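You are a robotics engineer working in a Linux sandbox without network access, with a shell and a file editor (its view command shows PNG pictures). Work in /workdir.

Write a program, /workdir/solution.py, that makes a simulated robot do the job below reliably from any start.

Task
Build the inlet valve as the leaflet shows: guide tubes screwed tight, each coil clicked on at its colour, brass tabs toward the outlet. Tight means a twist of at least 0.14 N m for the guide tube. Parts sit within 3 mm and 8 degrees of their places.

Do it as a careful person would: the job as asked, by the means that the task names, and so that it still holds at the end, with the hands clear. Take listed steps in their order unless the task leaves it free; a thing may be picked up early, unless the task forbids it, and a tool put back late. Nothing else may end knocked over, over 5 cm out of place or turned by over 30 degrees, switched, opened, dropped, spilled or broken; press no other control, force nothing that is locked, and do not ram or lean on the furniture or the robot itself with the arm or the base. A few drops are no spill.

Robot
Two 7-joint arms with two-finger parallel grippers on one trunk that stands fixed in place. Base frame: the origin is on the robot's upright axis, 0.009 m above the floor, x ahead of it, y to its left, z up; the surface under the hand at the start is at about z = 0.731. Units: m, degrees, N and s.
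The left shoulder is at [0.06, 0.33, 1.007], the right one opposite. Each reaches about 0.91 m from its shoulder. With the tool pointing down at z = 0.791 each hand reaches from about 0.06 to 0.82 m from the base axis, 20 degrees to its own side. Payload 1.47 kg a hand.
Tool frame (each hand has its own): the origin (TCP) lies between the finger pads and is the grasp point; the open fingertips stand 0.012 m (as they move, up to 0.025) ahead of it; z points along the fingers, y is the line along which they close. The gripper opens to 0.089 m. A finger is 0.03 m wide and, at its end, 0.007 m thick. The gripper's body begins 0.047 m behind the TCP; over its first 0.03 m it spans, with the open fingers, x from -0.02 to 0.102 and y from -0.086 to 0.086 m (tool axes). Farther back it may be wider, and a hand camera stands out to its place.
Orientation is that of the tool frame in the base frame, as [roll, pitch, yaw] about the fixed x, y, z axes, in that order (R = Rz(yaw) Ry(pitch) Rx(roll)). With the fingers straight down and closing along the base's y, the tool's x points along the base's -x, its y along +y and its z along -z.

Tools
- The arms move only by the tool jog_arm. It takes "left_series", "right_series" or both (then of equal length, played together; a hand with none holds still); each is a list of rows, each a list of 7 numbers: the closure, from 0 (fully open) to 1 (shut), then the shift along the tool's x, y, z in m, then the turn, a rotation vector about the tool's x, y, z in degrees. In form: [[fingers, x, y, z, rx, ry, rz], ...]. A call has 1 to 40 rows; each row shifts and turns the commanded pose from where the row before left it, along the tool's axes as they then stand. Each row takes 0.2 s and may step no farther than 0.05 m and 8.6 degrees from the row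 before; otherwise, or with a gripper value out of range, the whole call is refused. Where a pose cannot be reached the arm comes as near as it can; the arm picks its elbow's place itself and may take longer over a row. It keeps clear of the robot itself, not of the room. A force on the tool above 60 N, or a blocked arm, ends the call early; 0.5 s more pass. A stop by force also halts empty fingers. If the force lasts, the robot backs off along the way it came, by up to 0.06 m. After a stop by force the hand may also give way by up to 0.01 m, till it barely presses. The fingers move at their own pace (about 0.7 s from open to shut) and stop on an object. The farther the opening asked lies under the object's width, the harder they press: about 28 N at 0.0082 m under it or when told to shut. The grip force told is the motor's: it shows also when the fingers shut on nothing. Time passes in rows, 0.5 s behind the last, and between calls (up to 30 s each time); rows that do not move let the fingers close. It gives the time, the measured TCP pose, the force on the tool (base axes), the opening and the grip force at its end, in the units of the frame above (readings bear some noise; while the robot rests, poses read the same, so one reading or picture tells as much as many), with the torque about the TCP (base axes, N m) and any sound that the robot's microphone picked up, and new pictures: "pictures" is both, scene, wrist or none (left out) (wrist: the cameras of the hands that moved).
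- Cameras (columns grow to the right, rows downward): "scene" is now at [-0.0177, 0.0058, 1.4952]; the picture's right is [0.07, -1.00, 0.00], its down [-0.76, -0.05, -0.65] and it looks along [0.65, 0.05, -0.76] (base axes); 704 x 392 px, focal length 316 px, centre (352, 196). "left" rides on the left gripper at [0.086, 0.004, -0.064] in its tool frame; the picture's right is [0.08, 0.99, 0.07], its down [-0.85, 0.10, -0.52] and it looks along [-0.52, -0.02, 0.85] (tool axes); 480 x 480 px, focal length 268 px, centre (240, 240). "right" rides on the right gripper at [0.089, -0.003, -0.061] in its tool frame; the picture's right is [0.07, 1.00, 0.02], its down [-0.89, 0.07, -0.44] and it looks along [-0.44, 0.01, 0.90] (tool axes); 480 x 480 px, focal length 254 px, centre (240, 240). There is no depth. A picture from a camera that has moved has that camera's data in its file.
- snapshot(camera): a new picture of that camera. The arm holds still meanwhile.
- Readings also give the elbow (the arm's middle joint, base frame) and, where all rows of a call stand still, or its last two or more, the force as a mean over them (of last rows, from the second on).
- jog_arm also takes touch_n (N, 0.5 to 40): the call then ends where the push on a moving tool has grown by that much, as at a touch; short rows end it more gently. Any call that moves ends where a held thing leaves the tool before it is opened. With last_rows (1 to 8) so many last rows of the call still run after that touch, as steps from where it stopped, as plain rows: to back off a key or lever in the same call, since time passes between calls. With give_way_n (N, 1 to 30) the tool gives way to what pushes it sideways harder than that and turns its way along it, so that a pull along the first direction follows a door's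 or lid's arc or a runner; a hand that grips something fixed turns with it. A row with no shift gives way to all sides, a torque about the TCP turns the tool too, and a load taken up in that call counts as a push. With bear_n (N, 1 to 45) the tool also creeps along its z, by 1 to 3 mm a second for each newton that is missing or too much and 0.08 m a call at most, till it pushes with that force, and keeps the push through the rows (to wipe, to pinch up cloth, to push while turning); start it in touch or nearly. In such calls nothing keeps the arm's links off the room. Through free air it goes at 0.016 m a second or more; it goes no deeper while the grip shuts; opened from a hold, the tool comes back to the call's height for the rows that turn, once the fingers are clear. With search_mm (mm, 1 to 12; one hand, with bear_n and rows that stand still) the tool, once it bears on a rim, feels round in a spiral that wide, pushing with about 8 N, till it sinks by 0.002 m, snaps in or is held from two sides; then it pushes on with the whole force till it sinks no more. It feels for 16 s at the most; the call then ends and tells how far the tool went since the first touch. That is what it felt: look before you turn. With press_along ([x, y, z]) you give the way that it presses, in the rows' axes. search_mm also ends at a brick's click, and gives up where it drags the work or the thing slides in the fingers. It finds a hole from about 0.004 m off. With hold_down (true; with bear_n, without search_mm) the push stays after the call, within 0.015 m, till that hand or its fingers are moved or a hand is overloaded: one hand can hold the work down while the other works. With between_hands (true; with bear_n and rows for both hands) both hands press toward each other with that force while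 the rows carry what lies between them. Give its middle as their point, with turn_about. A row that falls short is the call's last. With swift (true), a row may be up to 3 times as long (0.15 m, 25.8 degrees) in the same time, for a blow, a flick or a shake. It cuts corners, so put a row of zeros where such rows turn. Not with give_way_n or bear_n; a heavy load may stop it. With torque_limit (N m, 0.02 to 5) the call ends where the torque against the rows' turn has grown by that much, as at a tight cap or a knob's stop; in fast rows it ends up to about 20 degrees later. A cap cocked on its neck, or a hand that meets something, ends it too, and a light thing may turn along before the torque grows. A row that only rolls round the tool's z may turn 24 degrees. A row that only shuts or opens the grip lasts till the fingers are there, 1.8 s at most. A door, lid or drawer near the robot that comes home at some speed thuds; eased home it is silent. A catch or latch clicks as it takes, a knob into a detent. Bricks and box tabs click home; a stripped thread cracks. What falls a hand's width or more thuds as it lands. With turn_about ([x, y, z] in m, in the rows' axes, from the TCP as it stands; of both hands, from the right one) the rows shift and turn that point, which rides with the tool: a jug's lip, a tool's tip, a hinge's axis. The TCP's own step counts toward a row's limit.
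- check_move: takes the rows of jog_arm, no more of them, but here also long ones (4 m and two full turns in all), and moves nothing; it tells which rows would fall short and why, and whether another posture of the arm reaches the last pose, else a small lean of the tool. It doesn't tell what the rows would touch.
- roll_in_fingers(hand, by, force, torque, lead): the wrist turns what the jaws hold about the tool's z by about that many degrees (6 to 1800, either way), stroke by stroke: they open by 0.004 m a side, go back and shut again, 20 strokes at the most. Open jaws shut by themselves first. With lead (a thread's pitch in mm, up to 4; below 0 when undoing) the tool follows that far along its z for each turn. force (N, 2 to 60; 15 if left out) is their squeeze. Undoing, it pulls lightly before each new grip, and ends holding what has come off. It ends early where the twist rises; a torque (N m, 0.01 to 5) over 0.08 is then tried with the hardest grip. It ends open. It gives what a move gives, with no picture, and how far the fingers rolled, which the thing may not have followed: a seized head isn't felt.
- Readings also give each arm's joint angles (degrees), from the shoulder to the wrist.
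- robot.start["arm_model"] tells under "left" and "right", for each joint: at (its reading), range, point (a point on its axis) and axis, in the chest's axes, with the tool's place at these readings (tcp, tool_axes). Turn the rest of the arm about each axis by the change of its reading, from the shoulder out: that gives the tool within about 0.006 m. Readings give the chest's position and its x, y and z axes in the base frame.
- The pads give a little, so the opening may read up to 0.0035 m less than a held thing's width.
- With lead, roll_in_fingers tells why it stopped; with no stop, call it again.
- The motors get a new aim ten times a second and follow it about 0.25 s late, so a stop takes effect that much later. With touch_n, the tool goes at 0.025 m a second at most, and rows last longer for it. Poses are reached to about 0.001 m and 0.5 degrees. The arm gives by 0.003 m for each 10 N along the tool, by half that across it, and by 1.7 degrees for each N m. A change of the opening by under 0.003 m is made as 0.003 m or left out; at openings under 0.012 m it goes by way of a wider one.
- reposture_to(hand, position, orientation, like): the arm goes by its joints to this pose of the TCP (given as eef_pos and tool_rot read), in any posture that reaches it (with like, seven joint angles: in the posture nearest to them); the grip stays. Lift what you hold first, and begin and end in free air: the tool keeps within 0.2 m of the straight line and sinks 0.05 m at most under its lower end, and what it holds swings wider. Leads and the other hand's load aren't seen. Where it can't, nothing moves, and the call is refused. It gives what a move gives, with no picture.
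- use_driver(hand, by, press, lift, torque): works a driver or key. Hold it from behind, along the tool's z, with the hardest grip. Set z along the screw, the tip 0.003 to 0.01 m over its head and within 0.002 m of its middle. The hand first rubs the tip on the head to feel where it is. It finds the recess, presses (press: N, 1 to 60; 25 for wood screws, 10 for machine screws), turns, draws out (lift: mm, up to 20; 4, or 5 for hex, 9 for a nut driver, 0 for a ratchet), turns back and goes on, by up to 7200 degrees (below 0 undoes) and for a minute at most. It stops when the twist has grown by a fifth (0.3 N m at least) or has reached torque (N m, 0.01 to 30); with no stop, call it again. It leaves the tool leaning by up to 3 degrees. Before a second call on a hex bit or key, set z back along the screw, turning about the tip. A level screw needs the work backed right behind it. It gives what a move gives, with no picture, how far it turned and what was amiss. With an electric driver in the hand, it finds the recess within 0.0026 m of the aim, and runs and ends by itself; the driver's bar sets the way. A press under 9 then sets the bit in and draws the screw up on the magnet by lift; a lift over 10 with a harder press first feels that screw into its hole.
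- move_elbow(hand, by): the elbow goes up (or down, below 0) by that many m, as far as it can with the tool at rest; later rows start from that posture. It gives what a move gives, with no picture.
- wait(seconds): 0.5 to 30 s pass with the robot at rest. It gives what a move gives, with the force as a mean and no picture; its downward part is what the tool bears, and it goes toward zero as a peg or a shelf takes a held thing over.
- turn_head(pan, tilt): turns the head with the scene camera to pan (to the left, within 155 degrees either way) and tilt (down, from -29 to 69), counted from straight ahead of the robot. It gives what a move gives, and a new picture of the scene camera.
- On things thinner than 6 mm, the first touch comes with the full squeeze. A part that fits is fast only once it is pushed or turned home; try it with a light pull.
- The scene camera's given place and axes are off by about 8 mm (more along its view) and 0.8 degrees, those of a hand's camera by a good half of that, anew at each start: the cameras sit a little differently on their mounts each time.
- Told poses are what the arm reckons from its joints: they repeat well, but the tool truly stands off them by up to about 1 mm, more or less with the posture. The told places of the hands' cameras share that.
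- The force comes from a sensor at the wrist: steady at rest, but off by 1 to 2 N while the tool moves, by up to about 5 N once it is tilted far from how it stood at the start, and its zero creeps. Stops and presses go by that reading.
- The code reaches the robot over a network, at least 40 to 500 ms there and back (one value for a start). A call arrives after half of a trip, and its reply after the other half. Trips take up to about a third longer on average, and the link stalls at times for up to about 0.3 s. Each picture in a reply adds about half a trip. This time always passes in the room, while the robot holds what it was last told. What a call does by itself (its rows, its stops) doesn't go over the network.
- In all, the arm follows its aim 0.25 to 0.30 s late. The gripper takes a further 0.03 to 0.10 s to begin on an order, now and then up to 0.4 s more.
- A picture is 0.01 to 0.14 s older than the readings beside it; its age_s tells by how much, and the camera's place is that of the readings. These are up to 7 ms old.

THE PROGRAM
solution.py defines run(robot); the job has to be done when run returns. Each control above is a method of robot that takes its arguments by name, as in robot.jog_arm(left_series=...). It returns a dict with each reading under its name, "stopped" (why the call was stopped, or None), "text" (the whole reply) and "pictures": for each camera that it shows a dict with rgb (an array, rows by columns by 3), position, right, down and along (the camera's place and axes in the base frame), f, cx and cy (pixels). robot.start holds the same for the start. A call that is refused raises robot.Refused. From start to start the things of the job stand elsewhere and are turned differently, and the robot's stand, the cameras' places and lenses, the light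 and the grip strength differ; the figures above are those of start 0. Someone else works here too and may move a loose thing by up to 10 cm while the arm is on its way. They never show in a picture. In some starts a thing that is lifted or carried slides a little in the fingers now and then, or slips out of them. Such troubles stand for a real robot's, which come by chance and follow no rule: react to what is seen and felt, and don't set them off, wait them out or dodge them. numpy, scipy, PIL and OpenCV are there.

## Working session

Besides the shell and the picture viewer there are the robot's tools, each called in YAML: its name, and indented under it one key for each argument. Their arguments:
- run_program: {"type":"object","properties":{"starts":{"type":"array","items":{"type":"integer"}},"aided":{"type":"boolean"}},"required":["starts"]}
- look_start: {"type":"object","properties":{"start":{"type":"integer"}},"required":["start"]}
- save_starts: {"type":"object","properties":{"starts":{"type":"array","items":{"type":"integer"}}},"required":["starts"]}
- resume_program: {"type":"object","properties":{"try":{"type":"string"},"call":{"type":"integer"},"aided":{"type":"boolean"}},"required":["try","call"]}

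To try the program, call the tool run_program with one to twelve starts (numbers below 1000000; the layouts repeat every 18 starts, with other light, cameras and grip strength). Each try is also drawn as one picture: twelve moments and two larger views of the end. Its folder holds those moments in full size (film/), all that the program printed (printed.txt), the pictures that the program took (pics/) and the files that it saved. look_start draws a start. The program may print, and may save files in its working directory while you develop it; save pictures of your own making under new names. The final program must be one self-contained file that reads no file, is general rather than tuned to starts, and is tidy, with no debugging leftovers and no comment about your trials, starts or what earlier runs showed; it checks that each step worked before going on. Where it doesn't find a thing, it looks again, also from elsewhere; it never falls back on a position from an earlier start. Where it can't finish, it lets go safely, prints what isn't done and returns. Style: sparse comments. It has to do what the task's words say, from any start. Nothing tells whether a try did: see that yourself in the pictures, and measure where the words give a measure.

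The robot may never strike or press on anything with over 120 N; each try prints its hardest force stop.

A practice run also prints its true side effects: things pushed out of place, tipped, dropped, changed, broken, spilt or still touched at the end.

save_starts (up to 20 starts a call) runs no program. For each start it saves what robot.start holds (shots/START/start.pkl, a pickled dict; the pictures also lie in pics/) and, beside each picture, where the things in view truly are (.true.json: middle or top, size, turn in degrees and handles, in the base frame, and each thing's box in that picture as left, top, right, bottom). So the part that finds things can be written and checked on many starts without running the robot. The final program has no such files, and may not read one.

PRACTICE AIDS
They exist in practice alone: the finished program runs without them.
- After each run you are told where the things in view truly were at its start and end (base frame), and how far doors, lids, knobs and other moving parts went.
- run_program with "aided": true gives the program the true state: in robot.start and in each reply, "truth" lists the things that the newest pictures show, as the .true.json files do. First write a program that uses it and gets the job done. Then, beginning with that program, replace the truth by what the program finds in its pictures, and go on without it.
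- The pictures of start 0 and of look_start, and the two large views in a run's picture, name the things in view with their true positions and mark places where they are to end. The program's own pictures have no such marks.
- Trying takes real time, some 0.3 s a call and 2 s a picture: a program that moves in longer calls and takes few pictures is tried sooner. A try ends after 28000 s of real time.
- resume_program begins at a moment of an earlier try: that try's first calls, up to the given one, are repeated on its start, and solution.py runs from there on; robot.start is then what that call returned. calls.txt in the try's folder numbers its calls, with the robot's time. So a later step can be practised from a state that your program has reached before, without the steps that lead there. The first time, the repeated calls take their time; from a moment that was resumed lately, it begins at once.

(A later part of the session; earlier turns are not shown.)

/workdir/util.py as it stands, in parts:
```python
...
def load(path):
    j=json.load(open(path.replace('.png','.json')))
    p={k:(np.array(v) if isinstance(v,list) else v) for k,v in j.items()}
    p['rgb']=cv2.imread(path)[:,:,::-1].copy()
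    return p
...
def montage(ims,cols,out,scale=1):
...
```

```bash
cd /workdir && ls -la && cat src/a_core.py && cat dev.py
```

```text
total 76
drwxr-xr-x  7 agent agent 4096 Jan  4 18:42 .
drwxr-xr-x 22 root  root  4096 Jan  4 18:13 ..
-rw-r--r--  1 agent agent  535 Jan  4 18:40 cal.pkl
-rw-r--r--  1 agent agent  836 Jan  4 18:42 cal2.pkl
-rw-r--r--  1 agent agent 2539 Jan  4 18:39 dev.py
-rw-r--r--  1 agent agent 2221 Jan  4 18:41 fitfinger.py
-rw-r--r--  1 agent agent 2781 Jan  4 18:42 fitparts.py
-rw-r--r--  1 agent agent 2463 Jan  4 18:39 fitvalve.py
-rw-r--r--  1 agent agent 1848 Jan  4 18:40 fitvalve2.py
-rw-r--r--  1 agent agent 1719 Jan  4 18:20 lib0.py
-rw-r--r--  1 agent agent 2882 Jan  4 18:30 lib1.py
drwxr-xr-x  2 agent agent 4096 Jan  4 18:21 pics
drwxr-xr-x  8 agent agent 4096 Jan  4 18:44 runs
drwxr-xr-x 40 agent agent 4096 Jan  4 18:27 shots
-rw-r--r--  1 agent agent 3983 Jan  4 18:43 solution.py
drwxr-xr-x  2 agent agent 4096 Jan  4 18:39 src
drwxr-xr-x  3 agent agent 4096 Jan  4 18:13 start0
-rw-r--r--  1 agent agent  634 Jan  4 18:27 summ.py
-rw-r--r--  1 agent agent 1874 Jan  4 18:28 util.py
"""Builds the inlet valve: filter screens, diaphragms, plungers, guide tubes, coils."""
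from dataclasses import dataclass, field, replace
from itertools import product

import cv2
import numpy as np
from numpy.linalg import norm
from scipy import ndimage
from scipy.spatial.transform import Rotation

UP = np.array([0.0, 0.0, 1.0])
MM = 0.001


def turn(vector):
    return Rotation.from_rotvec(np.asarray(vector, float), degrees=True).as_matrix()


def turn_vector(matrix):
    return Rotation.from_matrix(matrix).as_rotvec(degrees=True)


def wrap(angle, period=360):
    return (angle + period / 2) % period - period / 2


def heading(vector):
    return float(np.degrees(np.arctan2(vector[1], vector[0])))


def level(point, z):
    return np.array([point[0], point[1], z])


# ---- Shapes, in mm: edges are rows of a point and a tangent, solids hide them ----

def circle(z, r, x=0.0, y=0.0):
    a = np.linspace(0, 2 * np.pi, int(np.clip(5 * r, 28, 72)), endpoint=False)
    c, s = np.cos(a), np.sin(a)
    return np.stack([x + r * c, y + r * s, z + 0 * a, -s, c, 0 * a], 1)


def line(a, b, gap=1.5):
    a, way = np.array(a, float), np.subtract(b, a)
    count = max(int(norm(way) / gap), 2)
    along = np.arange(1, count)[:, None] / count
    return np.hstack([a + along * way, 0 * along + way / norm(way)])


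def frame(x0, x1, y0, y1, z, gap=1.5):
    corners = [(x0, y0, z), (x1, y0, z), (x1, y1, z), (x0, y1, z)]
    return np.vstack([line(corners[i - 1], corners[i], gap) for i in range(4)])


def cage(x0, x1, y0, y1, z0, z1):
    posts = [line((x, y, z0), (x, y, z1)) for x in (x0, x1) for y in (y0, y1)]
    return np.vstack([frame(x0, x1, y0, y1, z0), frame(x0, x1, y0, y1, z1), *posts])


def slab(start, way, low, high):
    way = np.where(np.abs(way) < 1e-9, 1e-9, way)
    a, b = (low - start) / way, (high - start) / way
    return np.minimum(a, b), np.maximum(a, b)


def chord(start, way, r):
    a = (way ** 2).sum(1) + 1e-12
    b = (start * way).sum(1)
    half = np.sqrt(np.maximum(b * b - a * ((start ** 2).sum(1) - r * r), 0))
    return (-b - half) / a, (-b + half) / a


class Shape:
    """rounds: (x, y, z0, z1, radius, bore); blocks: (x0, x1, y0, y1, z0, z1); flanks: (z0, z1, radius)."""

    def __init__(self, edges, rounds=(), blocks=(), flanks=(), period=0):
        self.lines = np.vstack(edges)
        self.rounds, self.blocks, self.flanks = rounds, np.array(blocks, float), flanks
        self.period = period
        self.height = self.lines[:, 2].max()
        self.radius = norm(self.lines[:, :2], axis=1).max()

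    def edges(self, eye):
        edges = [self.lines]
        for z0, z1, r in self.flanks:
            if norm(eye[:2]) > 1.5 * r:
                spread = np.arccos(r / norm(eye[:2]))
                for a in np.arctan2(eye[1], eye[0]) + np.array([-spread, spread]):
                    x, y = r * np.cos(a), r * np.sin(a)
                    edges.append(line((x, y, z0), (x, y, z1)))
        return np.vstack(edges)

    def hides(self, points, eye, skin=0.25):
        way = eye - points
        hidden = np.zeros(len(points), bool)
        for x, y, z0, z1, r, bore in self.rounds:
            near, far = slab(points[:, 2], way[:, 2], z0 + skin, z1 - skin)
            enter, leave = chord(points[:, :2] - (x, y), way[:, :2], r - skin)
            near, far = np.maximum(np.maximum(near, enter), 0), np.minimum(np.minimum(far, leave), 1)
            enter, leave = chord(points[:, :2] - (x, y), way[:, :2], bore and bore + skin)
            hidden |= (near < far) & ((near < enter) | (far > leave))
        for block in self.blocks:
            near, far = slab(points, way, block[::2] + skin, block[1::2] - skin)
            hidden |= np.maximum(near.max(1), 0) < np.minimum(far.min(1), 1)
        return hidden

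    def distance(self, points):
        gaps = []
        for x, y, z0, z1, r, _ in self.rounds:
            gaps.append(np.stack([norm(points[:, :2] - (x, y), axis=1) - r,
                                  np.maximum(z0 - points[:, 2], points[:, 2] - z1)], 1))
        gaps += [np.maximum(block[::2] - points, points - block[1::2]) for block in self.blocks]
        return np.min([norm(np.maximum(g, 0), axis=1) + np.minimum(g.max(1), 0) for g in gaps], 0)


@dataclass(eq=False)
class Thing:
    kind: str
    shape: Shape
    pos: np.ndarray
    axes: np.ndarray = field(default_factory=lambda: np.eye(3))
    size: float = 1.0
    colour: str = ''

    @property
    def yaw(self):
        return heading(self.axes[:, 0])

    @property
    def name(self):
        return f'{self.colour} {self.kind}'.strip()

    def world(self, points):
        return self.pos + np.asarray(points, float) @ self.axes.T * (self.size * MM)

    def local(self, points):
        return (points - self.pos) @ self.axes / (self.size * MM)

    def hides(self, points, eye):
        return self.shape.hides(self.local(points), self.local(eye))

    def distance(self, points):
        return self.shape.distance(self.local(np.atleast_2d(points))) * self.size * MM

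    def moved(self, change, axes=np.eye(3)):
        """change: shift in mm and turn in degrees along the given axes, then growth in percent."""
        return replace(self, pos=self.pos + axes @ change[:3] * MM, axes=turn(axes @ change[3:6]) @ self.axes,
                       size=self.size * (1 + change[6] / 100))


# ---- Pictures ----

def sample(image, pixels, method=cv2.INTER_LINEAR):
    grid = (pixels - 0.5).astype(np.float32)
    return cv2.remap(image, grid[..., 0], grid[..., 1], method)


class View:
    def __init__(self, picture, error=np.zeros(6), cover=()):
        self.rgb = picture['rgb'].astype(np.float32)
        self.told = (np.array(picture['position']), np.array([picture[k] for k in ('right', 'down', 'along')]).T)
        self.focal, self.centre = picture['f'], np.array([picture['cx'], picture['cy']])
        self.cover = list(cover)
        self.correct(error)
        smooth = cv2.GaussianBlur(self.rgb, (0, 0), 0.6)
        self.dx, self.dy = (cv2.Sobel(smooth, -1, *order) / 8 for order in ((1, 0), (0, 1)))
        xx, yy, xy = (self.dx ** 2).sum(2), (self.dy ** 2).sum(2), (self.dx * self.dy).sum(2)
        self.grain = max(float(np.sqrt(np.percentile(xx + yy, 40))), 0.5)
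        self.grain_free = np.dstack([xx - yy, 2 * xy]) / (xx + yy + (3 * self.grain) ** 2)[..., None]

    def correct(self, error):
        """error: how the camera sits off its told place, in mm and degrees along its own axes."""
        eye, axes = self.told
        self.eye, self.axes = eye + axes @ error[:3] * MM, axes @ turn(error[3:6])

    def project(self, points):
        local = (points - self.eye) @ self.axes
        return self.centre + self.focal * local[..., :2] / np.maximum(local[..., 2:], 1e-3)

    def ray(self, pixels):
        flat = (np.asarray(pixels, float) - self.centre) / self.focal
        return flat @ self.axes[:, :2].T + self.axes[:, 2]

    def on_level(self, pixels, z):
        ray = self.ray(pixels)
        return self.eye + ray * (z - self.eye[2]) / np.minimum(ray[..., 2:], -1e-3)

    def shows(self, points, others=()):
        seen = (np.abs(self.project(points) - self.centre) < self.centre - 4).all(1)
        for other in [*self.cover, *others]:
            seen &= ~other.hides(points, self.eye)
        return seen

    def outline(self, thing, others=()):
        """The thing's visible edge points in its own frame, with their normals in the picture."""
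        eye = thing.local(self.eye)
        edges = thing.shape.edges(eye)
        edges = edges[~thing.shape.hides(edges[:, :3], eye)]
        edges = edges[self.shows(thing.world(edges[:, :3]), others)]
        points = edges[:, :3]
        way = self.project(thing.world(points + 0.1 * edges[:, 3:])) - self.project(thing.world(points))
        return points, way[:, ::-1] * (1, -1) / (norm(way, axis=1, keepdims=True) + 1e-12)

    def edges_near(self, pixels, normals, reach):
        """For each pixel the likeliest edge along its normal, and how far to trust it."""
        steps = np.arange(-reach - 1, reach + 1.01, 0.5)
        path = pixels[:, None] + normals[:, None] * steps[:, None]
        dx, dy = sample(self.dx, path, cv2.INTER_CUBIC), sample(self.dy, path, cv2.INTER_CUBIC)
        nx, ny = normals[:, :1, None], normals[:, 1:, None]
        across, along = norm(dx * nx + dy * ny, axis=2), norm(dx * ny - dy * nx, axis=2)
        before, middle, after = across[:, :-2], across[:, 1:-1], across[:, 2:]
        trust = middle ** 2 / (middle ** 2 + 9 * along[:, 1:-1] ** 2 + (4 * self.grain) ** 2)
        trust *= (middle >= before) & (middle > after)
        best = np.arange(len(path)), (trust * middle ** 0.3 * np.exp(-(steps[1:-1] / reach) ** 2)).argmax(1)
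        bend = np.minimum(before[best] + after[best] - 2 * middle[best], -1e-6)
        offset = steps[1:-1][best[1]] + np.clip(0.25 * (before[best] - after[best]) / bend, -0.5, 0.5)
        return pixels + normals * offset[:, None], trust[best]

    def agreement(self, pixels, normals):
        """Near 1 where an edge with that normal runs through the pixel, about 0 on clutter."""
        doubled = np.stack([normals[:, 0] ** 2 - normals[:, 1] ** 2, 2 * normals[:, 0] * normals[:, 1]], 1)
        return (sample(self.grain_free, pixels) * doubled).sum(-1)
import sys,pickle,glob,os,json
for f in sorted(glob.glob('/workdir/src/*.py')): exec(compile(open(f).read(),f,'exec'))
from util import montage
def overlay(v,things,others=(),zoom=3,centre=None,r=None,gam=0.8,found=False):
    im=(255*(v.rgb/255.)**gam).astype(np.uint8)
    if centre is None: o=np.zeros(2); size=(im.shape[1]*zoom,im.shape[0]*zoom)
    else: o=v.project(np.array(centre))-r; size=(2*r*zoom,2*r*zoom)
    M=np.array([[zoom,0,zoom*(0.5-o[0])-0.5],[0,zoom,zoom*(0.5-o[1])-0.5]])
    im=cv2.warpAffine(im,M,(int(size[0]),int(size[1])),flags=cv2.INTER_CUBIC)
    for t in things:
        P,n=v.outline(t,[x for x in others if x is not t])
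        for u in (v.project(t.world(P))-o)*zoom:
            cv2.circle(im,(int(u[0]*16-8),int(u[1]*16-8)),12,(255,0,255),-1,cv2.LINE_AA,4)
    return im[::-1,::-1].copy()
def gn(x,state,prior,reaches,sig=0.4,verbose=False):
    """state(x) -> list of (view, thing, others) with the views' cameras set; shapes may depend on x."""
    x=np.array(x,float); x0=x.copy()
    for reach in reaches:
        obs=[]
        for v,t,oth in state(x):
            eye=t.local(v.eye); E=t.shape.edges(eye)
            keep=~t.shape.hides(E[:,:3],eye)&v.shows(t.world(E[:,:3]),oth)
            if keep.sum()<3: obs.append(None); continue
            P,n=v.outline(t,oth); u,w=v.edges_near(v.project(t.world(P)),n,reach)
            obs.append((E[keep],u,n,w,eye))
        def res(x):
            out=[]
            for (v,t,oth),o in zip(state(x),obs):
                if o is None: continue
                E0,u,n,w,eye=o; E=t.shape.edges(eye)
                from scipy.spatial import cKDTree
                i=cKDTree(E*[1,1,1,3,3,3]).query(E0*[1,1,1,3,3,3])[1]
                P=E[i,:3]+E[i,3:]*((E0[:,:3]-E[i,:3])*E[i,3:]).sum(1,keepdims=True)
                out.append(((v.project(t.world(P))-u)*n).sum(1))
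            return np.concatenate(out)
        w0=np.concatenate([o[3] for o in obs if o is not None])
        r0=res(x); J=np.stack([(res(x+0.02*e)-r0)/0.02 for e in np.eye(len(x))],1)
        d=np.zeros(len(x))
        for it in range(8):
            r=r0+J@d; w=w0/(1+(r/max(reach/3,0.4))**2)**2/sig**2
            H=J.T@(J*w[:,None])+np.diag(1/np.array(prior,float)**2)
            d=np.linalg.solve(H,-J.T@(w*r0)-(x-x0)/np.array(prior,float)**2)
        x=x+d
        if verbose: print(reach,np.median(np.abs(r)).round(3),len(r))
    state(x)
    return x,np.sqrt(np.diag(np.linalg.inv(H))),np.median(np.abs(r[w0>0.3]))
np.set_printoptions(precision=2,suppress=True,linewidth=200)
```

```bash
cd /workdir && cat util.py lib1.py summ.py && cat solution.py
```

```text
import json, numpy as np, cv2, glob, os, pickle
def load(path):
    j=json.load(open(path.replace('.png','.json')))
    p={k:(np.array(v) if isinstance(v,list) else v) for k,v in j.items()}
    p['rgb']=cv2.imread(path)[:,:,::-1].copy()
    return p
def ray(p,u,v):
    return p['along']+p['right']*(u-p['cx'])/p['f']+p['down']*(v-p['cy'])/p['f']
def onz(p,u,v,z):
    d=ray(p,u,v); return p['position']+d*(z-p['position'][2])/d[2]
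def proj(p,X):
    d=np.asarray(X)-p['position']; w=d@p['along']
    return np.stack([p['cx']+p['f']*(d@p['right'])/w,p['cy']+p['f']*(d@p['down'])/w],-1)
def montage(ims,cols,out,scale=1):
    h=max(i.shape[0] for i in ims); w=max(i.shape[1] for i in ims)
    rows=(len(ims)+cols-1)//cols
    M=np.zeros((rows*h,cols*w,3),np.uint8)
    for k,i in enumerate(ims):
        if i.ndim==2: i=np.dstack([i]*3)
        M[k//cols*h:k//cols*h+i.shape[0],k%cols*w:k%cols*w+i.shape[1]]=i
    if scale!=1: M=cv2.resize(M,None,fx=scale,fy=scale,interpolation=cv2.INTER_CUBIC if scale>1 else cv2.INTER_AREA)
    cv2.imwrite(out,M[:,:,::-1])
def rect(p,c,yaw,half,res,z):
    n=int(2*half/res); g=(np.arange(n)-n/2+0.5)*res
    X,Y=np.meshgrid(g,-g); a=np.radians(yaw)
    P=np.stack([c[0]+X*np.cos(a)-Y*np.sin(a),c[1]+X*np.sin(a)+Y*np.cos(a),0*X+z],-1)
    uv=(proj(p,P)-0.5).astype(np.float32)
    return cv2.remap(p['rgb'],uv[...,0],uv[...,1],cv2.INTER_CUBIC)
def grid(im,half,res,step=0.01):
    im=im.copy(); n=im.shape[0]
    for k in range(-int(half/step),int(half/step)+1):
        q=int(n/2+k*step/res)
        if 0<=q<n:
            col=(255,255,0) if k==0 else (0,255,255)
            im[q,::4]=col; im[::4,q]=col
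    return im
def crop(p,X,r=40,z=6,gain=1):
    u,v=proj(p,X); M=np.array([[-z,0,z*(u+r)],[0,-z,z*(v+r)]],float)
    return np.clip(cv2.warpAffine(p['rgb'],M,(2*r*z,2*r*z),flags=cv2.INTER_CUBIC)*float(gain),0,255).astype(np.uint8)
import numpy as np, cv2, pickle
from scipy.spatial.transform import Rotation as Rot
UP=np.array([0,0,1.])
def rotvec(v): return Rot.from_rotvec(v,degrees=True).as_matrix()
def wrap(a,period=360): return (a+period/2)%period-period/2
def attitude(psi,lean=(0,0,0)):
    return rotvec(np.array(lean,float))@rotvec(UP*psi)@np.diag([1.,-1,-1])
class Arm:
    def __init__(s,robot,name):
        s.robot=robot; s.name=name; s.last=robot.start; s.grip=0.0
        s.side=1 if name=='left' else -1
        s.sh=np.array([0.06,0.33*s.side,1.007])
    @property
    def p(s): return np.array(s.last[s.name+'_eef_pos'])
    @property
    def R(s): return Rot.from_euler('xyz',s.last[s.name+'_tool_rot'],degrees=True).as_matrix()
    def az(s,p): return np.degrees(np.arctan2(p[1]-s.sh[1],p[0]-s.sh[0]))
    def angles(s):
        R=s.R; ax=np.cross(-UP,R[:,2]); n=np.linalg.norm(ax)
        lean=ax/max(n,1e-9)*np.degrees(np.arctan2(n,-R[2,2]))
        x=rotvec(-lean)@R[:,0]; psi=np.degrees(np.arctan2(x[1],x[0]))
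        guess=s.az(s.p)+s.side*s.last[s.name+'_joint angles'][6]
        return guess+wrap(psi-guess),lean
    def stretch(s,p,R):
        z=R[:,2]; d=p-0.247*z-s.sh; a=d@z
        return np.hypot(a,np.linalg.norm(d-a*z)-0.076)
    def rows(s,p1,psi1,lean1=(0,0,0),step=0.04,n=1):
        p0,R=s.p,s.R; psi0,lean0=s.angles(); p1=np.array(p1,float); lean1=np.array(lean1,float)
        n=int(max(n,np.ceil(np.linalg.norm(p1-p0)/step),np.ceil((abs(psi1-psi0)+np.linalg.norm(lean1-lean0))/8.3)))
        out=[]
        for i in range(1,n+1):
            R1=attitude(psi0+(psi1-psi0)*i/n,lean0+(lean1-lean0)*i/n)
            out.append([s.grip,*(R.T@(p1-p0)/n).tolist(),*Rot.from_matrix(R.T@R1).as_rotvec(degrees=True).tolist()]); R=R1
        return out
    def jog(s,rows,**kw):
        for i in range(0,len(rows),40):
            k=dict(kw)
            if i+40<len(rows): k.pop('pictures',None)
            s.last=s.robot.jog_arm(**{s.name+'_series':rows[i:i+40]},**k)
            if s.last['stopped']: print('STOPPED',s.last['stopped']); break
        return s.last
    def report(s,p,R):
        r=s.last
        print(s.name,np.round(p,4),'err',np.round((s.p-p)*1000,1),np.round(Rot.from_matrix(s.R@R.T).as_rotvec(degrees=True),1),r[s.name+'_joint angles'],'F',r[s.name+'_contact_force'],'w',r[s.name+'_grip_width'],'t',r['t'],[l for l in r['text'].split('\n')[17:] if not l.startswith(('chest','head'))])
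    def go(s,p,psi,lean=(0,0,0),step=0.04,still=0,**kw):
        r=s.jog(s.rows(p,psi,lean,step)+[[s.grip,0,0,0,0,0,0]]*still,**kw)
        s.report(np.array(p),attitude(psi,lean))
        return r
    def aim(s,T,rel,h,ahead=0,tilt=0):
        T=np.array(T,float); az=s.az(T); ax=rotvec(UP*az)@[0,-1,0]
        for t in np.arange(tilt,50,2):
            R=attitude(az+rel,ax*t); p=T-R@[ahead,0,h]
            if s.stretch(p,R)<0.625: break
        return p,az+rel,ax*t
import json,pickle,glob,sys,os
import numpy as np, cv2
def things(s):
    out=[]
    for c in ('scene','left','right'):
        for th in json.load(open(f'shots/{s}/pics/000_{c}.true.json'))['things']:
            if not any(o['name']==th['name'] and o['centre']==th['centre'] for o in out): out.append(th)
    return out
if __name__=='__main__':
  for s in map(int,sys.argv[1:]):
    d=pickle.load(open(f'shots/{s}/start.pkl','rb'))
    print('---',s,d['left_eef_pos'],d['right_eef_pos'],d['head pan, tilt'])
    for th in things(s):
        print('  ',th['name'],th['centre'],th['size'][0],th['yaw'],th['tilt'],th['foot_top_z'][0])
import numpy as np, cv2, pickle
from scipy.spatial.transform import Rotation as Rot
UP=np.array([0,0,1.])
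def rotvec(v): return Rot.from_rotvec(v,degrees=True).as_matrix()
def wrap(a,period=360): return (a+period/2)%period-period/2
def attitude(psi,lean=(0,0,0)):
    return rotvec(np.array(lean,float))@rotvec(UP*psi)@np.diag([1.,-1,-1])
class Arm:
    def __init__(s,robot,name):
        s.robot=robot; s.name=name; s.last=robot.start; s.grip=0.0
        s.side=1 if name=='left' else -1
        s.sh=np.array([0.06,0.33*s.side,1.007])
    @property
    def p(s): return np.array(s.last[s.name+'_eef_pos'])
    @property
    def R(s): return Rot.from_euler('xyz',s.last[s.name+'_tool_rot'],degrees=True).as_matrix()
    def az(s,p): return np.degrees(np.arctan2(p[1]-s.sh[1],p[0]-s.sh[0]))
    def angles(s):
        R=s.R; ax=np.cross(-UP,R[:,2]); n=np.linalg.norm(ax)
        lean=ax/max(n,1e-9)*np.degrees(np.arctan2(n,-R[2,2]))
        x=rotvec(-lean)@R[:,0]; psi=np.degrees(np.arctan2(x[1],x[0]))
        guess=s.az(s.p)+s.side*s.last[s.name+'_joint angles'][6]
        return guess+wrap(psi-guess),lean
    def stretch(s,p,R):
        z=R[:,2]; d=p-0.247*z-s.sh; a=d@z
        return np.hypot(a,np.linalg.norm(d-a*z)-0.076)
    def rows(s,p1,psi1,lean1=(0,0,0),step=0.04,n=1):
        p0,R=s.p,s.R; psi0,lean0=s.angles(); p1=np.array(p1,float); lean1=np.array(lean1,float)
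        n=int(max(n,np.ceil(np.linalg.norm(p1-p0)/step),np.ceil((abs(psi1-psi0)+np.linalg.norm(lean1-lean0))/8.3)))
        out=[]
        for i in range(1,n+1):
            R1=attitude(psi0+(psi1-psi0)*i/n,lean0+(lean1-lean0)*i/n)
            out.append([s.grip,*(R.T@(p1-p0)/n).tolist(),*Rot.from_matrix(R.T@R1).as_rotvec(degrees=True).tolist()]); R=R1
        return out
    def jog(s,rows,**kw):
        for i in range(0,len(rows),40):
            k=dict(kw)
            if i+40<len(rows): k.pop('pictures',None)
            s.last=s.robot.jog_arm(**{s.name+'_series':rows[i:i+40]},**k)
            if s.last['stopped']: print('STOPPED',s.last['stopped']); break
        return s.last
    def report(s,p,R):
        r=s.last
        print(s.name,np.round(p,4),'err',np.round((s.p-p)*1000,1),np.round(Rot.from_matrix(s.R@R.T).as_rotvec(degrees=True),1),r[s.name+'_joint angles'],'F',r[s.name+'_contact_force'],'w',r[s.name+'_grip_width'],'t',r['t'],[l for l in r['text'].split('\n')[17:] if not l.startswith(('chest','head'))])
    def go(s,p,psi,lean=(0,0,0),step=0.04,still=0,**kw):
        r=s.jog(s.rows(p,psi,lean,step)+[[s.grip,0,0,0,0,0,0]]*still,**kw)
        s.report(np.array(p),attitude(psi,lean))
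        return r
    def aim(s,T,rel,h,ahead=0,tilt=0):
        T=np.array(T,float); az=s.az(T); ax=rotvec(UP*az)@[0,-1,0]
        for t in np.arange(tilt,50,2):
            R=attitude(az+rel,ax*t); p=T-R@[ahead,0,h]
            if s.stretch(p,R)<0.625: break
        return p,az+rel,ax*t
def run(robot):
    name='right'
    a=Arm(robot,name)
    p=np.array([0.56,0.28*a.side,0.95]); psi=90
    R=attitude(psi)
    r=a.last=robot.reposture_to(hand=name,position=p.tolist(),orientation=Rot.from_matrix(R).as_euler('xyz',degrees=True).tolist(),like=[-a.side*a.az(p),5,0,112,0,63,a.side*(psi-a.az(p))])
    a.go([0.66,-0.02,0.85],90,still=6)
    Z=[[0]*7]
    for ax,st in ((1,0.0002),(2,0.0002),(4,0.1)):
        p0,R0=a.p,a.R; c=0
        for s in [1]*8+[-1]*8:
            row=[0]*7; row[ax]=s*st; c+=s*st
            r=a.jog([row]+Z*4)
            print(ax,round(c*(1000 if ax<4 else 1),2),np.round(R0.T@(a.p-p0)*1000,1),np.round(Rot.from_matrix(R0.T@a.R).as_rotvec(degrees=True),1),r[name+'_joint angles'])
    p0,R0=a.p,a.R
    for k in range(10):
        r=a.jog([[0,0,0,0.002,0,0,0]]+Z*4); print('z',2*k+2,np.round(R0.T@(a.p-p0)*1000,1),r[name+'_joint angles'])
    p0,R0=a.p,a.R
    for k in range(10):
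        r=a.jog([[0,0.0002,0.0002,-0.004,0,0,0],[0,0,0,0.002,0,0,0],[0,0,0,0.002,0,0,0]]+Z*4); print('hop',round(.2*k+.2,1),np.round(R0.T@(a.p-p0)*1000,1),r[name+'_joint angles'])
```

```bash
cd /workdir && cat fitvalve.py fitvalve2.py fitfinger.py fitparts.py
```

```text
from dev import *
names='bx by bh bro bri iy ih iro iri lx lw ly0 ly1 lz'.split()
D0=np.array([40,22,47,19.5,13.7,-40,38,13.5,10.2,40,22.5,-69,-55,6.])
def shape(d):
    bx,by,bh,bro,bri,iy,ih,iro,iri,lx,lw,ly0,ly1,lz=d
    e=[];r=[];b=[]
    for s in(-1,1):
        e+=[circle(bh,bro,s*bx,by),circle(bh,bri,s*bx,by),circle(ih,iro,s*bx,iy),circle(ih,iri,s*bx,iy),frame(s*lx-lw,s*lx+lw,ly0,ly1,lz,2)]
        r+=[(s*bx,by,6,bh,bro,0),(s*bx,iy,6,ih,iro+.2,0)]
        b+=[(s*bx-9,s*bx+9,iy,by,6,22)]
    b+=[(-40,40,11,33,6,28),(-9,9,30,70,9,27)]
    return Shape(e,r,b)
class DV(View):
    k1=0; df=0
    def project(s,points):
        l=(points-s.eye)@s.axes; q=l[...,:2]/np.maximum(l[...,2:],1e-3)
        return s.centre+s.focal*(1+s.df/100)*q*(1+s.k1/100*np.minimum((q**2).sum(-1,keepdims=True),3))
def cover(rep,h):
    w=rep[h+'_grip_width']*500
    R=Rotation.from_euler('xyz',rep[h+'_tool_rot'],degrees=True).as_matrix()
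    return Thing('f',Shape([circle(0,1)],blocks=[(-19,19,w-4,w+18,-50,28),(-19,19,-w-18,-w+4,-50,28)]),np.array(rep[h+'_eef_pos']),R)
if __name__=='__main__':
  ims=[]
  for run in ('005_start5','005_start4'):
    L=pickle.load(open(f'runs/{run}/log.pkl','rb'))
    V=[t for t in L['truth'] if t['name']=='inlet valve body'][0]
    for h in ('left','right'):
        vs=[DV(e['reply']['pictures'][h],cover=[cover(e['reply'],h)]) for e in L['log'] if e['hand']==h and e['tag']=='valve']
        t0=Thing('v',shape(D0),level(V['centre'],V['foot_top_z'][0]),turn(UP*V['yaw']),V['size'][0]/0.17)
        def state(x):
            t=t0.moved(x[:7]); t.shape=shape(D0+x[15:29])
            for i,v in enumerate(vs): v.correct(x[7:13]+(x[29+6*i:35+6*i] if len(x)>29 else 0)); v.k1=x[13]; v.df=x[14]
            return [(v,t,()) for v in vs]
        x,_,m=gn(np.zeros(29),state,[1,1,1,.001,.001,1,.1]+[8,8,8,1,1,1]+[.001]*2+[.001]*14,[16,16,12,8,8,5])
        x,_,m1=gn(x,state,[3,3,3,.001,.001,1,.001]+[8,8,8,1,1,1]+[5,.001]+[1,.001,.001]+[1]*11,[5,4,3,2,1.5])
        print(run,h,'rigid',m1.round(3),x[:7],x[7:13],x[13:15]); print(D0+x[15:29])
        x,sd,m=gn(np.r_[x,np.zeros(36)],state,[3,3,3,.001,.001,1,.001]+[8,8,8,1,1,1]+[5,2]+[1,.001,.001]+[1]*11+[.4,.4,.4,.1,.1,.1]*6,[2,1.5,1.5])
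        print(run,h,'loose',m.round(3),x[:7],x[7:13],x[13:15]); print(D0+x[15:29]); print(x[29:].reshape(-1,6).std(0))
        if h=='left' and not ims: ims=[overlay(v,[t],zoom=1.3) for v,t,_ in state(x)]
  print(names)
  montage(ims,3,'pics/a.png')
from dev import *
from fitvalve import shape,cover,names
D0=np.array([39,22,47,18.55,13.2,-36,35,13.5,9.9,39,21.8,-66.7,-53.1,10.1])
cal={}
for run,size in (('005_start5',1.0235),('005_start4',1.029)):
    L=pickle.load(open(f'runs/{run}/log.pkl','rb'))
    V=[t for t in L['truth'] if t['name']=='inlet valve body'][0]
    for h in ('left','right'):
        vs=[View(e['reply']['pictures'][h],cover=[cover(e['reply'],h)]) for e in L['log'] if e['hand']==h and e['tag']=='valve']
        t0=Thing('v',shape(D0),level(V['centre'],V['foot_top_z'][0]),turn(UP*V['yaw']),size)
        def state(x):
            t=t0.moved(x[:7]); t.shape=shape(D0+x[15:29])
            for i,v in enumerate(vs): v.correct(x[7:13]+(x[29+6*i:35+6*i] if len(x)>29 else 0))
            return [(v,t,()) for v in vs]
        x,_,m=gn(np.zeros(29),state,[1,1,1,.001,.001,1,.001]+[8,8,8,1,1,1]+[.001]*2+[.001]*14,[16,16,12,8,8,5,3])
        x,sd,m=gn(np.r_[x,np.zeros(36)],state,[3,3,3,.1,.1,1,.001]+[8,8,8,1,1,1]+[5,2]+[1,.001,.001]+[1]*11+[.3,.3,.3,.06,.06,.06]*6,[3,2,1.5,1.5])
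        print(run,h,'loose',m.round(3),x[:7],x[7:13],sd[7:13]); print(D0+x[15:29]); print(x[29:].reshape(-1,6).std(0))
        cal[run,h]=(x[7:13],size)
        # finger corners
pickle.dump(cal,open('cal.pkl','wb'))
print(names)
L=pickle.load(open(f'runs/005_start5/log.pkl','rb'))
es=[e for e in L['log'] if e['tag']=='finger' and e['hand']=='left']
for e,pts in ((es[0],[(290,296),(304,222),(258,68),(265,300),(234,249),(223,246),(541,296),(532,222),(568,68),(571,301),(592,249),(606,247)]),):
    r=e['reply']; v=View(r['pictures']['left'],cal['005_start5','left'][0]); c=cover(r,'left'); w=r['left_grip_width']*500
    eye=c.local(v.eye); print(eye,w)
    for u in pts:
        d=v.ray(480-np.array(u)/1.8)@c.axes
        print(u,eye+d*(np.sign(d[1])*w-eye[1])/d[1], eye+d*(15-eye[0])/d[0])
from dev import *
from fitvalve import shape,cover
VS=shape([38.97,22,47,18.56,13.22,-35.96,35.1,13.57,9.88,38.97,21.75,-66.7,-53.2,10.4])
names='px pz0 pz1 fx fy0 fy1 tip rx ry rz gap'.split()
F0=np.array([14.7,-38,0,16,1.5,6.8,-0.5,13,11,-16,0])
def fshape(w,d):
    px,pz0,pz1,fx,fy0,fy1,tip,rx,ry,rz,gap=d
    z=12+np.sqrt(55**2-(w-9)**2)-42.04+tip; e=[];b=[]
    for s in (-1,1):
        y=s*(w+gap)
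        e+=[line((-px,y,z+pz1),(px,y,z+pz1)),line((-px,y,z+pz1),(-px,y,z-30)),
            line((fx,s*(w+fy0+.5),z),(fx,s*(w+fy1-.3),z),0.7),line((fx,s*(w+fy1),z),(fx,s*(w+fy1),z-13),1)]
        b+=[(-15,15,*sorted((s*(w+1.5),s*(w+5))),z-40,z-2)]
    return Shape(e,blocks=b)
def tool(r,h): return np.array(r[h+'_eef_pos']),Rotation.from_euler('xyz',r[h+'_tool_rot'],degrees=True).as_matrix()
if __name__=='__main__':
  cal=pickle.load(open('cal.pkl','rb')); ims=[]; cal2={}
  for (run,h),(c0,size) in cal.items():
    L=pickle.load(open(f'runs/{run}/log.pkl','rb'))
    V=[t for t in L['truth'] if t['name']=='inlet valve body'][0]
    vs=[View(e['reply']['pictures'][h],cover=[cover(e['reply'],h)]) for e in L['log'] if e['hand']==h and e['tag']=='valve']
    es=[e['reply'] for e in L['log'] if e['hand']==h and e['tag'] in('valve','finger') and e['reply'][h+'_grip_width']>0.02]
    fv=[View(r['pictures'][h]) for r in es]
    t0=Thing('v',VS,level(V['centre'],V['foot_top_z'][0]-0.0005),turn(UP*V['yaw']),size)
    def state(x):
        t=t0.moved(x[:7])
        for i,v in enumerate(vs): v.correct(c0+x[7:13]+x[24+6*i:30+6*i])
        for v in fv: v.correct(c0+x[7:13])
        return [(v,t,()) for v in vs]+[(v,Thing('f',fshape(r[h+'_grip_width']*500,F0+x[13:24]),*tool(r,h)),()) for v,r in zip(fv,es)]
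    x,sd,m=gn(np.zeros(60),state,[3,3,3,.1,.1,1,2]+[8,8,8,1,1,1]+[1,1,1,1,.001,1,3,1,1,1,.5]+[.2,.2,.2,.03,.03,.03]*6,[4,4,3,2,1.5,1.5])
    print(run,h,m.round(3),x[:7],x[7:13],sd[6:13]); print(F0+x[13:24], sd[13:24])
    cal2[run,h]=(c0+x[7:13],t0.moved(x[:7]).size,t0.moved(x[:7]).pos)
    st=state(x)
    ims+=[overlay(v,[t],zoom=3,centre=t.pos+t.axes[:,2]*0.005,r=150,gam=0.6)[250:650] for v,t,_ in (st[6],st[-1])]
  pickle.dump(cal2,open('cal2.pkl','wb'))
  print(names); montage(ims,2,'pics/a.png')
from dev import *
from fitvalve import cover
def filt(d):
    r,h,rb,rm,tx,ty,H,hc=d
    return Shape([circle(h,r),circle(0,rb),circle(h,rm),cage(-tx,tx,-ty,ty,h,H)],[(0,0,0,hc,rb,0),(0,0,hc,h,r,0)],[(-tx,tx,-ty,ty,h-1,H)],[(hc,h,r)],180)
def dia(d):
    r,h,ro,ri,H=d
    return Shape([circle(0,r),circle(h,r),circle(h,ro),circle(H,ro),circle(H,ri)],[(0,0,0,h,r,0),(0,0,0,H,ro,0)],[],[(h,H,ro)])
def plu(d):
    r,rt,H,c=d
    return Shape([circle(H,rt)],[(0,0,0,H-c,r,0)],[],[(c,H-c,r)])
def tube(d):
    r,h,rc,hc,rt,H,rtt=d
    return Shape([circle(0,r),circle(h,r),circle(h,rc),circle(hc,rc),circle(H,rtt)],[(0,0,0,h,r,0),(0,0,0,hc,rc,0),(0,0,0,H-2,rt,0)],[],[(0,h,r),(h,hc,rc),(hc,H-2,rt)])
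def coil(d):
    x,y,H,r,cx,cy,cz0,cz1,t0,t1,ty,tz=d
    return Shape([cage(-x,x,-y,y,0,H),circle(H,r),cage(-cx,cx,y,cy,cz0,cz1),frame(t0,t1,cy,ty,tz),frame(-t1,-t0,cy,ty,tz)],[],[(-x,x,-y,y,0,H),(-cx,cx,0,cy,cz0,cz1),(t0,t1,cy,ty,tz-.5,tz+.5),(-t1,-t0,cy,ty,tz-.5,tz+.5)],[],360)
def tray(d):
    x,y,H,w,hx,hy,ho,hi,hh=d
    e=[]
    for a,b in((x,y),(x-w,y-w)):
        for s in(-1,1): e+=[line((-a+12,s*b,H),(a-12,s*b,H),3),line((s*a,-b+12,H),(s*a,b-12,H),3)]
    return Shape(e+[cage(hx-ho,hx+ho,hy-ho,hy+ho,4,hh),frame(hx-hi,hx+hi,hy-hi,hy+hi,hh)],[],[(hx-ho,hx+ho,hy-ho,hy+ho,4,hh)])
M={'filter screen':(filt,[9.5,9,8.5,8,7,2,24,2]),'diaphragm':(dia,[12.8,2,8,5.2,19]),'plunger':(plu,[4.5,3.5,28,1.5]),'guide tube':(tube,[23,12,11,20,6.7,56,5]),'coil':(coil,[16,16,30,7.5,11,21,14,27,2.5,8,31,20]),'tray':(tray,[100,90,14,3,0,-48,9.5,5,14])}
cal=pickle.load(open('cal2.pkl','rb')); ims=[]
data={run:pickle.load(open(f'runs/{run}/log.pkl','rb')) for run,h in cal}
for kind,(f,D0) in M.items():
  if len(sys.argv)>1 and kind not in sys.argv[1:]: continue
  D0=np.array(D0,float)
  for (run,h),(c0,size,vp) in cal.items():
    L=data[run]
    vs=[View(e['reply']['pictures'][h],c0,cover=[cover(e['reply'],h)]) for e in L['log'] if e['hand']==h and e['tag'] not in('valve','finger')]
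    T=[t for t in L['truth'] if kind in t['name'] and (t['centre'][1]>0)==(h=='left')][0]
    t0=Thing('v',f(D0),level(T['centre'],vp[2]+0.0005+(0.004*size if kind!='tray' else 0)),turn(UP*T['yaw']),size)
    if kind=='coil': t0.pos=t0.world([0,-7.5,0])
    vs=[v for v in vs if v.shows(t0.pos[None])[0]]
    n=len(D0)
    def state(x):
        t=t0.moved(x[:7]); t.shape=f(D0+x[7:7+n]); return [(v,t,()) for v in vs]
    x,sd,m=gn(np.zeros(7+n),state,[1,1,.001,.001,.001,1,.001]+[2]*n,[6,6,4,4,3,2,1.5,1.5])
    print(kind,run,h,m.round(3),x[[0,1,5]],D0+x[7:])
    st=state(x); st.sort(key=lambda s:norm(s[0].eye-t0.pos))
    v,t,_=st[0]
    ims+=[overlay(v,[t],zoom=4 if kind!='tray' else 1,centre=t.pos+UP*t.shape.height/2000,r=45 if kind!='tray' else 180,gam=0.7)]
montage(ims,4,'pics/a.png')
```

View /workdir/start0/pics/000_scene.png

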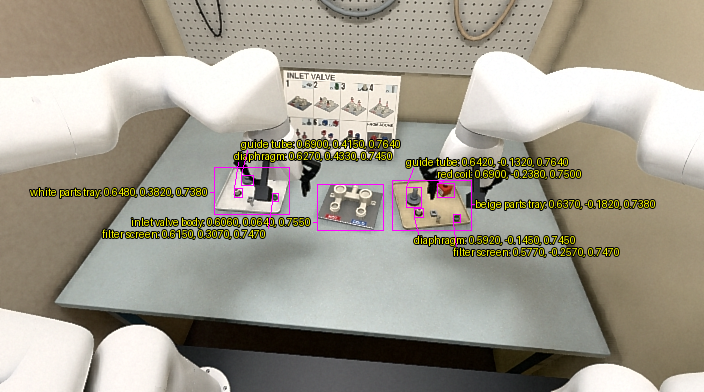

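```bash
cd /workdir && python3 summ.py 0 5 && python3 - <<'E'
from dev import *
L=pickle.load(open('runs/005_start5/log.pkl','rb'))
print([(e['tag'],e['hand']) for e in L['log']])
montage([e['reply']['pictures'][e['hand']]['rgb'][::-1,::-1] for e in L['log'] if e['hand']=='left'][:16],4,'pics/a.png',0.8)
print(L['truth'][0])
E
```

```text
--- 0 [0.4202, 0.1939, 1.0083] [0.4308, -0.1704, 1.012] [4.0, 49.2]
   inlet valve body [0.606, 0.064, 0.755] 0.176 -100.0 0 0.731
   diaphragm [0.627, 0.433, 0.745] 0.026 -179.0 0 0.735
   plunger [0.582, 0.373, 0.749] 0.009 21.0 0 0.735
   filter screen [0.615, 0.307, 0.747] 0.02 84.0 0 0.735
   diaphragm [0.592, -0.145, 0.745] 0.026 -34.0 0 0.735
   plunger [0.563, -0.2, 0.749] 0.009 34.0 0 0.735
   filter screen [0.577, -0.257, 0.747] 0.02 93.0 0 0.735
   guide tube [0.69, 0.415, 0.764] 0.048 -147.0 0 0.735
   red coil [0.69, -0.238, 0.75] 0.033 -148.0 0 0.735
   guide tube [0.642, -0.132, 0.764] 0.048 168.0 0 0.735
   blue coil [0.707, 0.323, 0.75] 0.033 119.0 0 0.735
   beige parts tray [0.637, -0.182, 0.738] 0.207 -79.0 0 0.731
   white parts tray [0.648, 0.382, 0.738] 0.207 -90.0 0 0.731
--- 5 [0.3696, 0.584, 1.022] [0.4525, -0.2799, 0.9949] [-2.3, 49.3]
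   inlet valve body [0.636, 0.025, 0.758] 0.174 -107.0 0 0.734
   diaphragm [0.603, 0.295, 0.748] 0.026 166.0 0 0.738
   plunger [0.581, 0.272, 0.752] 0.009 -164.0 0 0.738
   filter screen [0.578, 0.21, 0.75] 0.02 -25.0 0 0.738
   diaphragm [0.587, -0.186, 0.748] 0.026 -33.0 0 0.738
   plunger [0.58, -0.234, 0.752] 0.009 -50.0 0 0.738
   filter screen [0.604, -0.299, 0.75] 0.02 91.0 0 0.738
   guide tube [0.677, 0.283, 0.767] 0.047 118.0 0 0.738
   red coil [0.675, 0.195, 0.753] 0.033 62.0 0 0.738
   guide tube [0.663, -0.173, 0.767] 0.047 -121.0 0 0.738
   blue coil [0.658, -0.299, 0.753] 0.033 29.0 0 0.738
   beige parts tray [0.63, -0.25, 0.741] 0.205 -86.0 0 0.734
[('scene', None), ('valve', 'left'), ('valve', 'left'), ('valve', 'left'), ('valve', 'left'), ('valve', 'left'), ('valve', 'left'), ('tray', 'left'), ('tray', 'left'), ('tray', 'left'), ('tray', 'left'), ('plunger', 'left'), ('plunger', 'left'), ('guide tube', 'left'), ('guide tube', 'left'), ('red coil', 'left'), ('red coil', 'left'), ('finger', 'left'), ('finger', 'left'), ('finger', 'left'), ('finger', 'left'), ('valve', 'right'), ('valve', 'right'), ('valve', 'right'), ('valve', 'right'), ('valve', 'right'), ('valve', 'right'), ('tray', 'right'), ('tray', 'right'), ('tray', 'right'), ('tray', 'right'), ('plunger', 'right'), ('plunger', 'right'), ('guide tube', 'right'), ('guide tube', 'right'), ('blue coil', 'right'), ('blue coil', 'right'), ('finger', 'right'), ('finger', 'right'), ('finger', 'right'), ('finger', 'right')]
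{'name': 'inlet valve body', 'centre': [0.636, 0.025, 0.758], 'size': [0.174, 0.143, 0.048], 'yaw': -107.0, 'tilt': 0, 'foot_top_z': [0.734, 0.782]}
```

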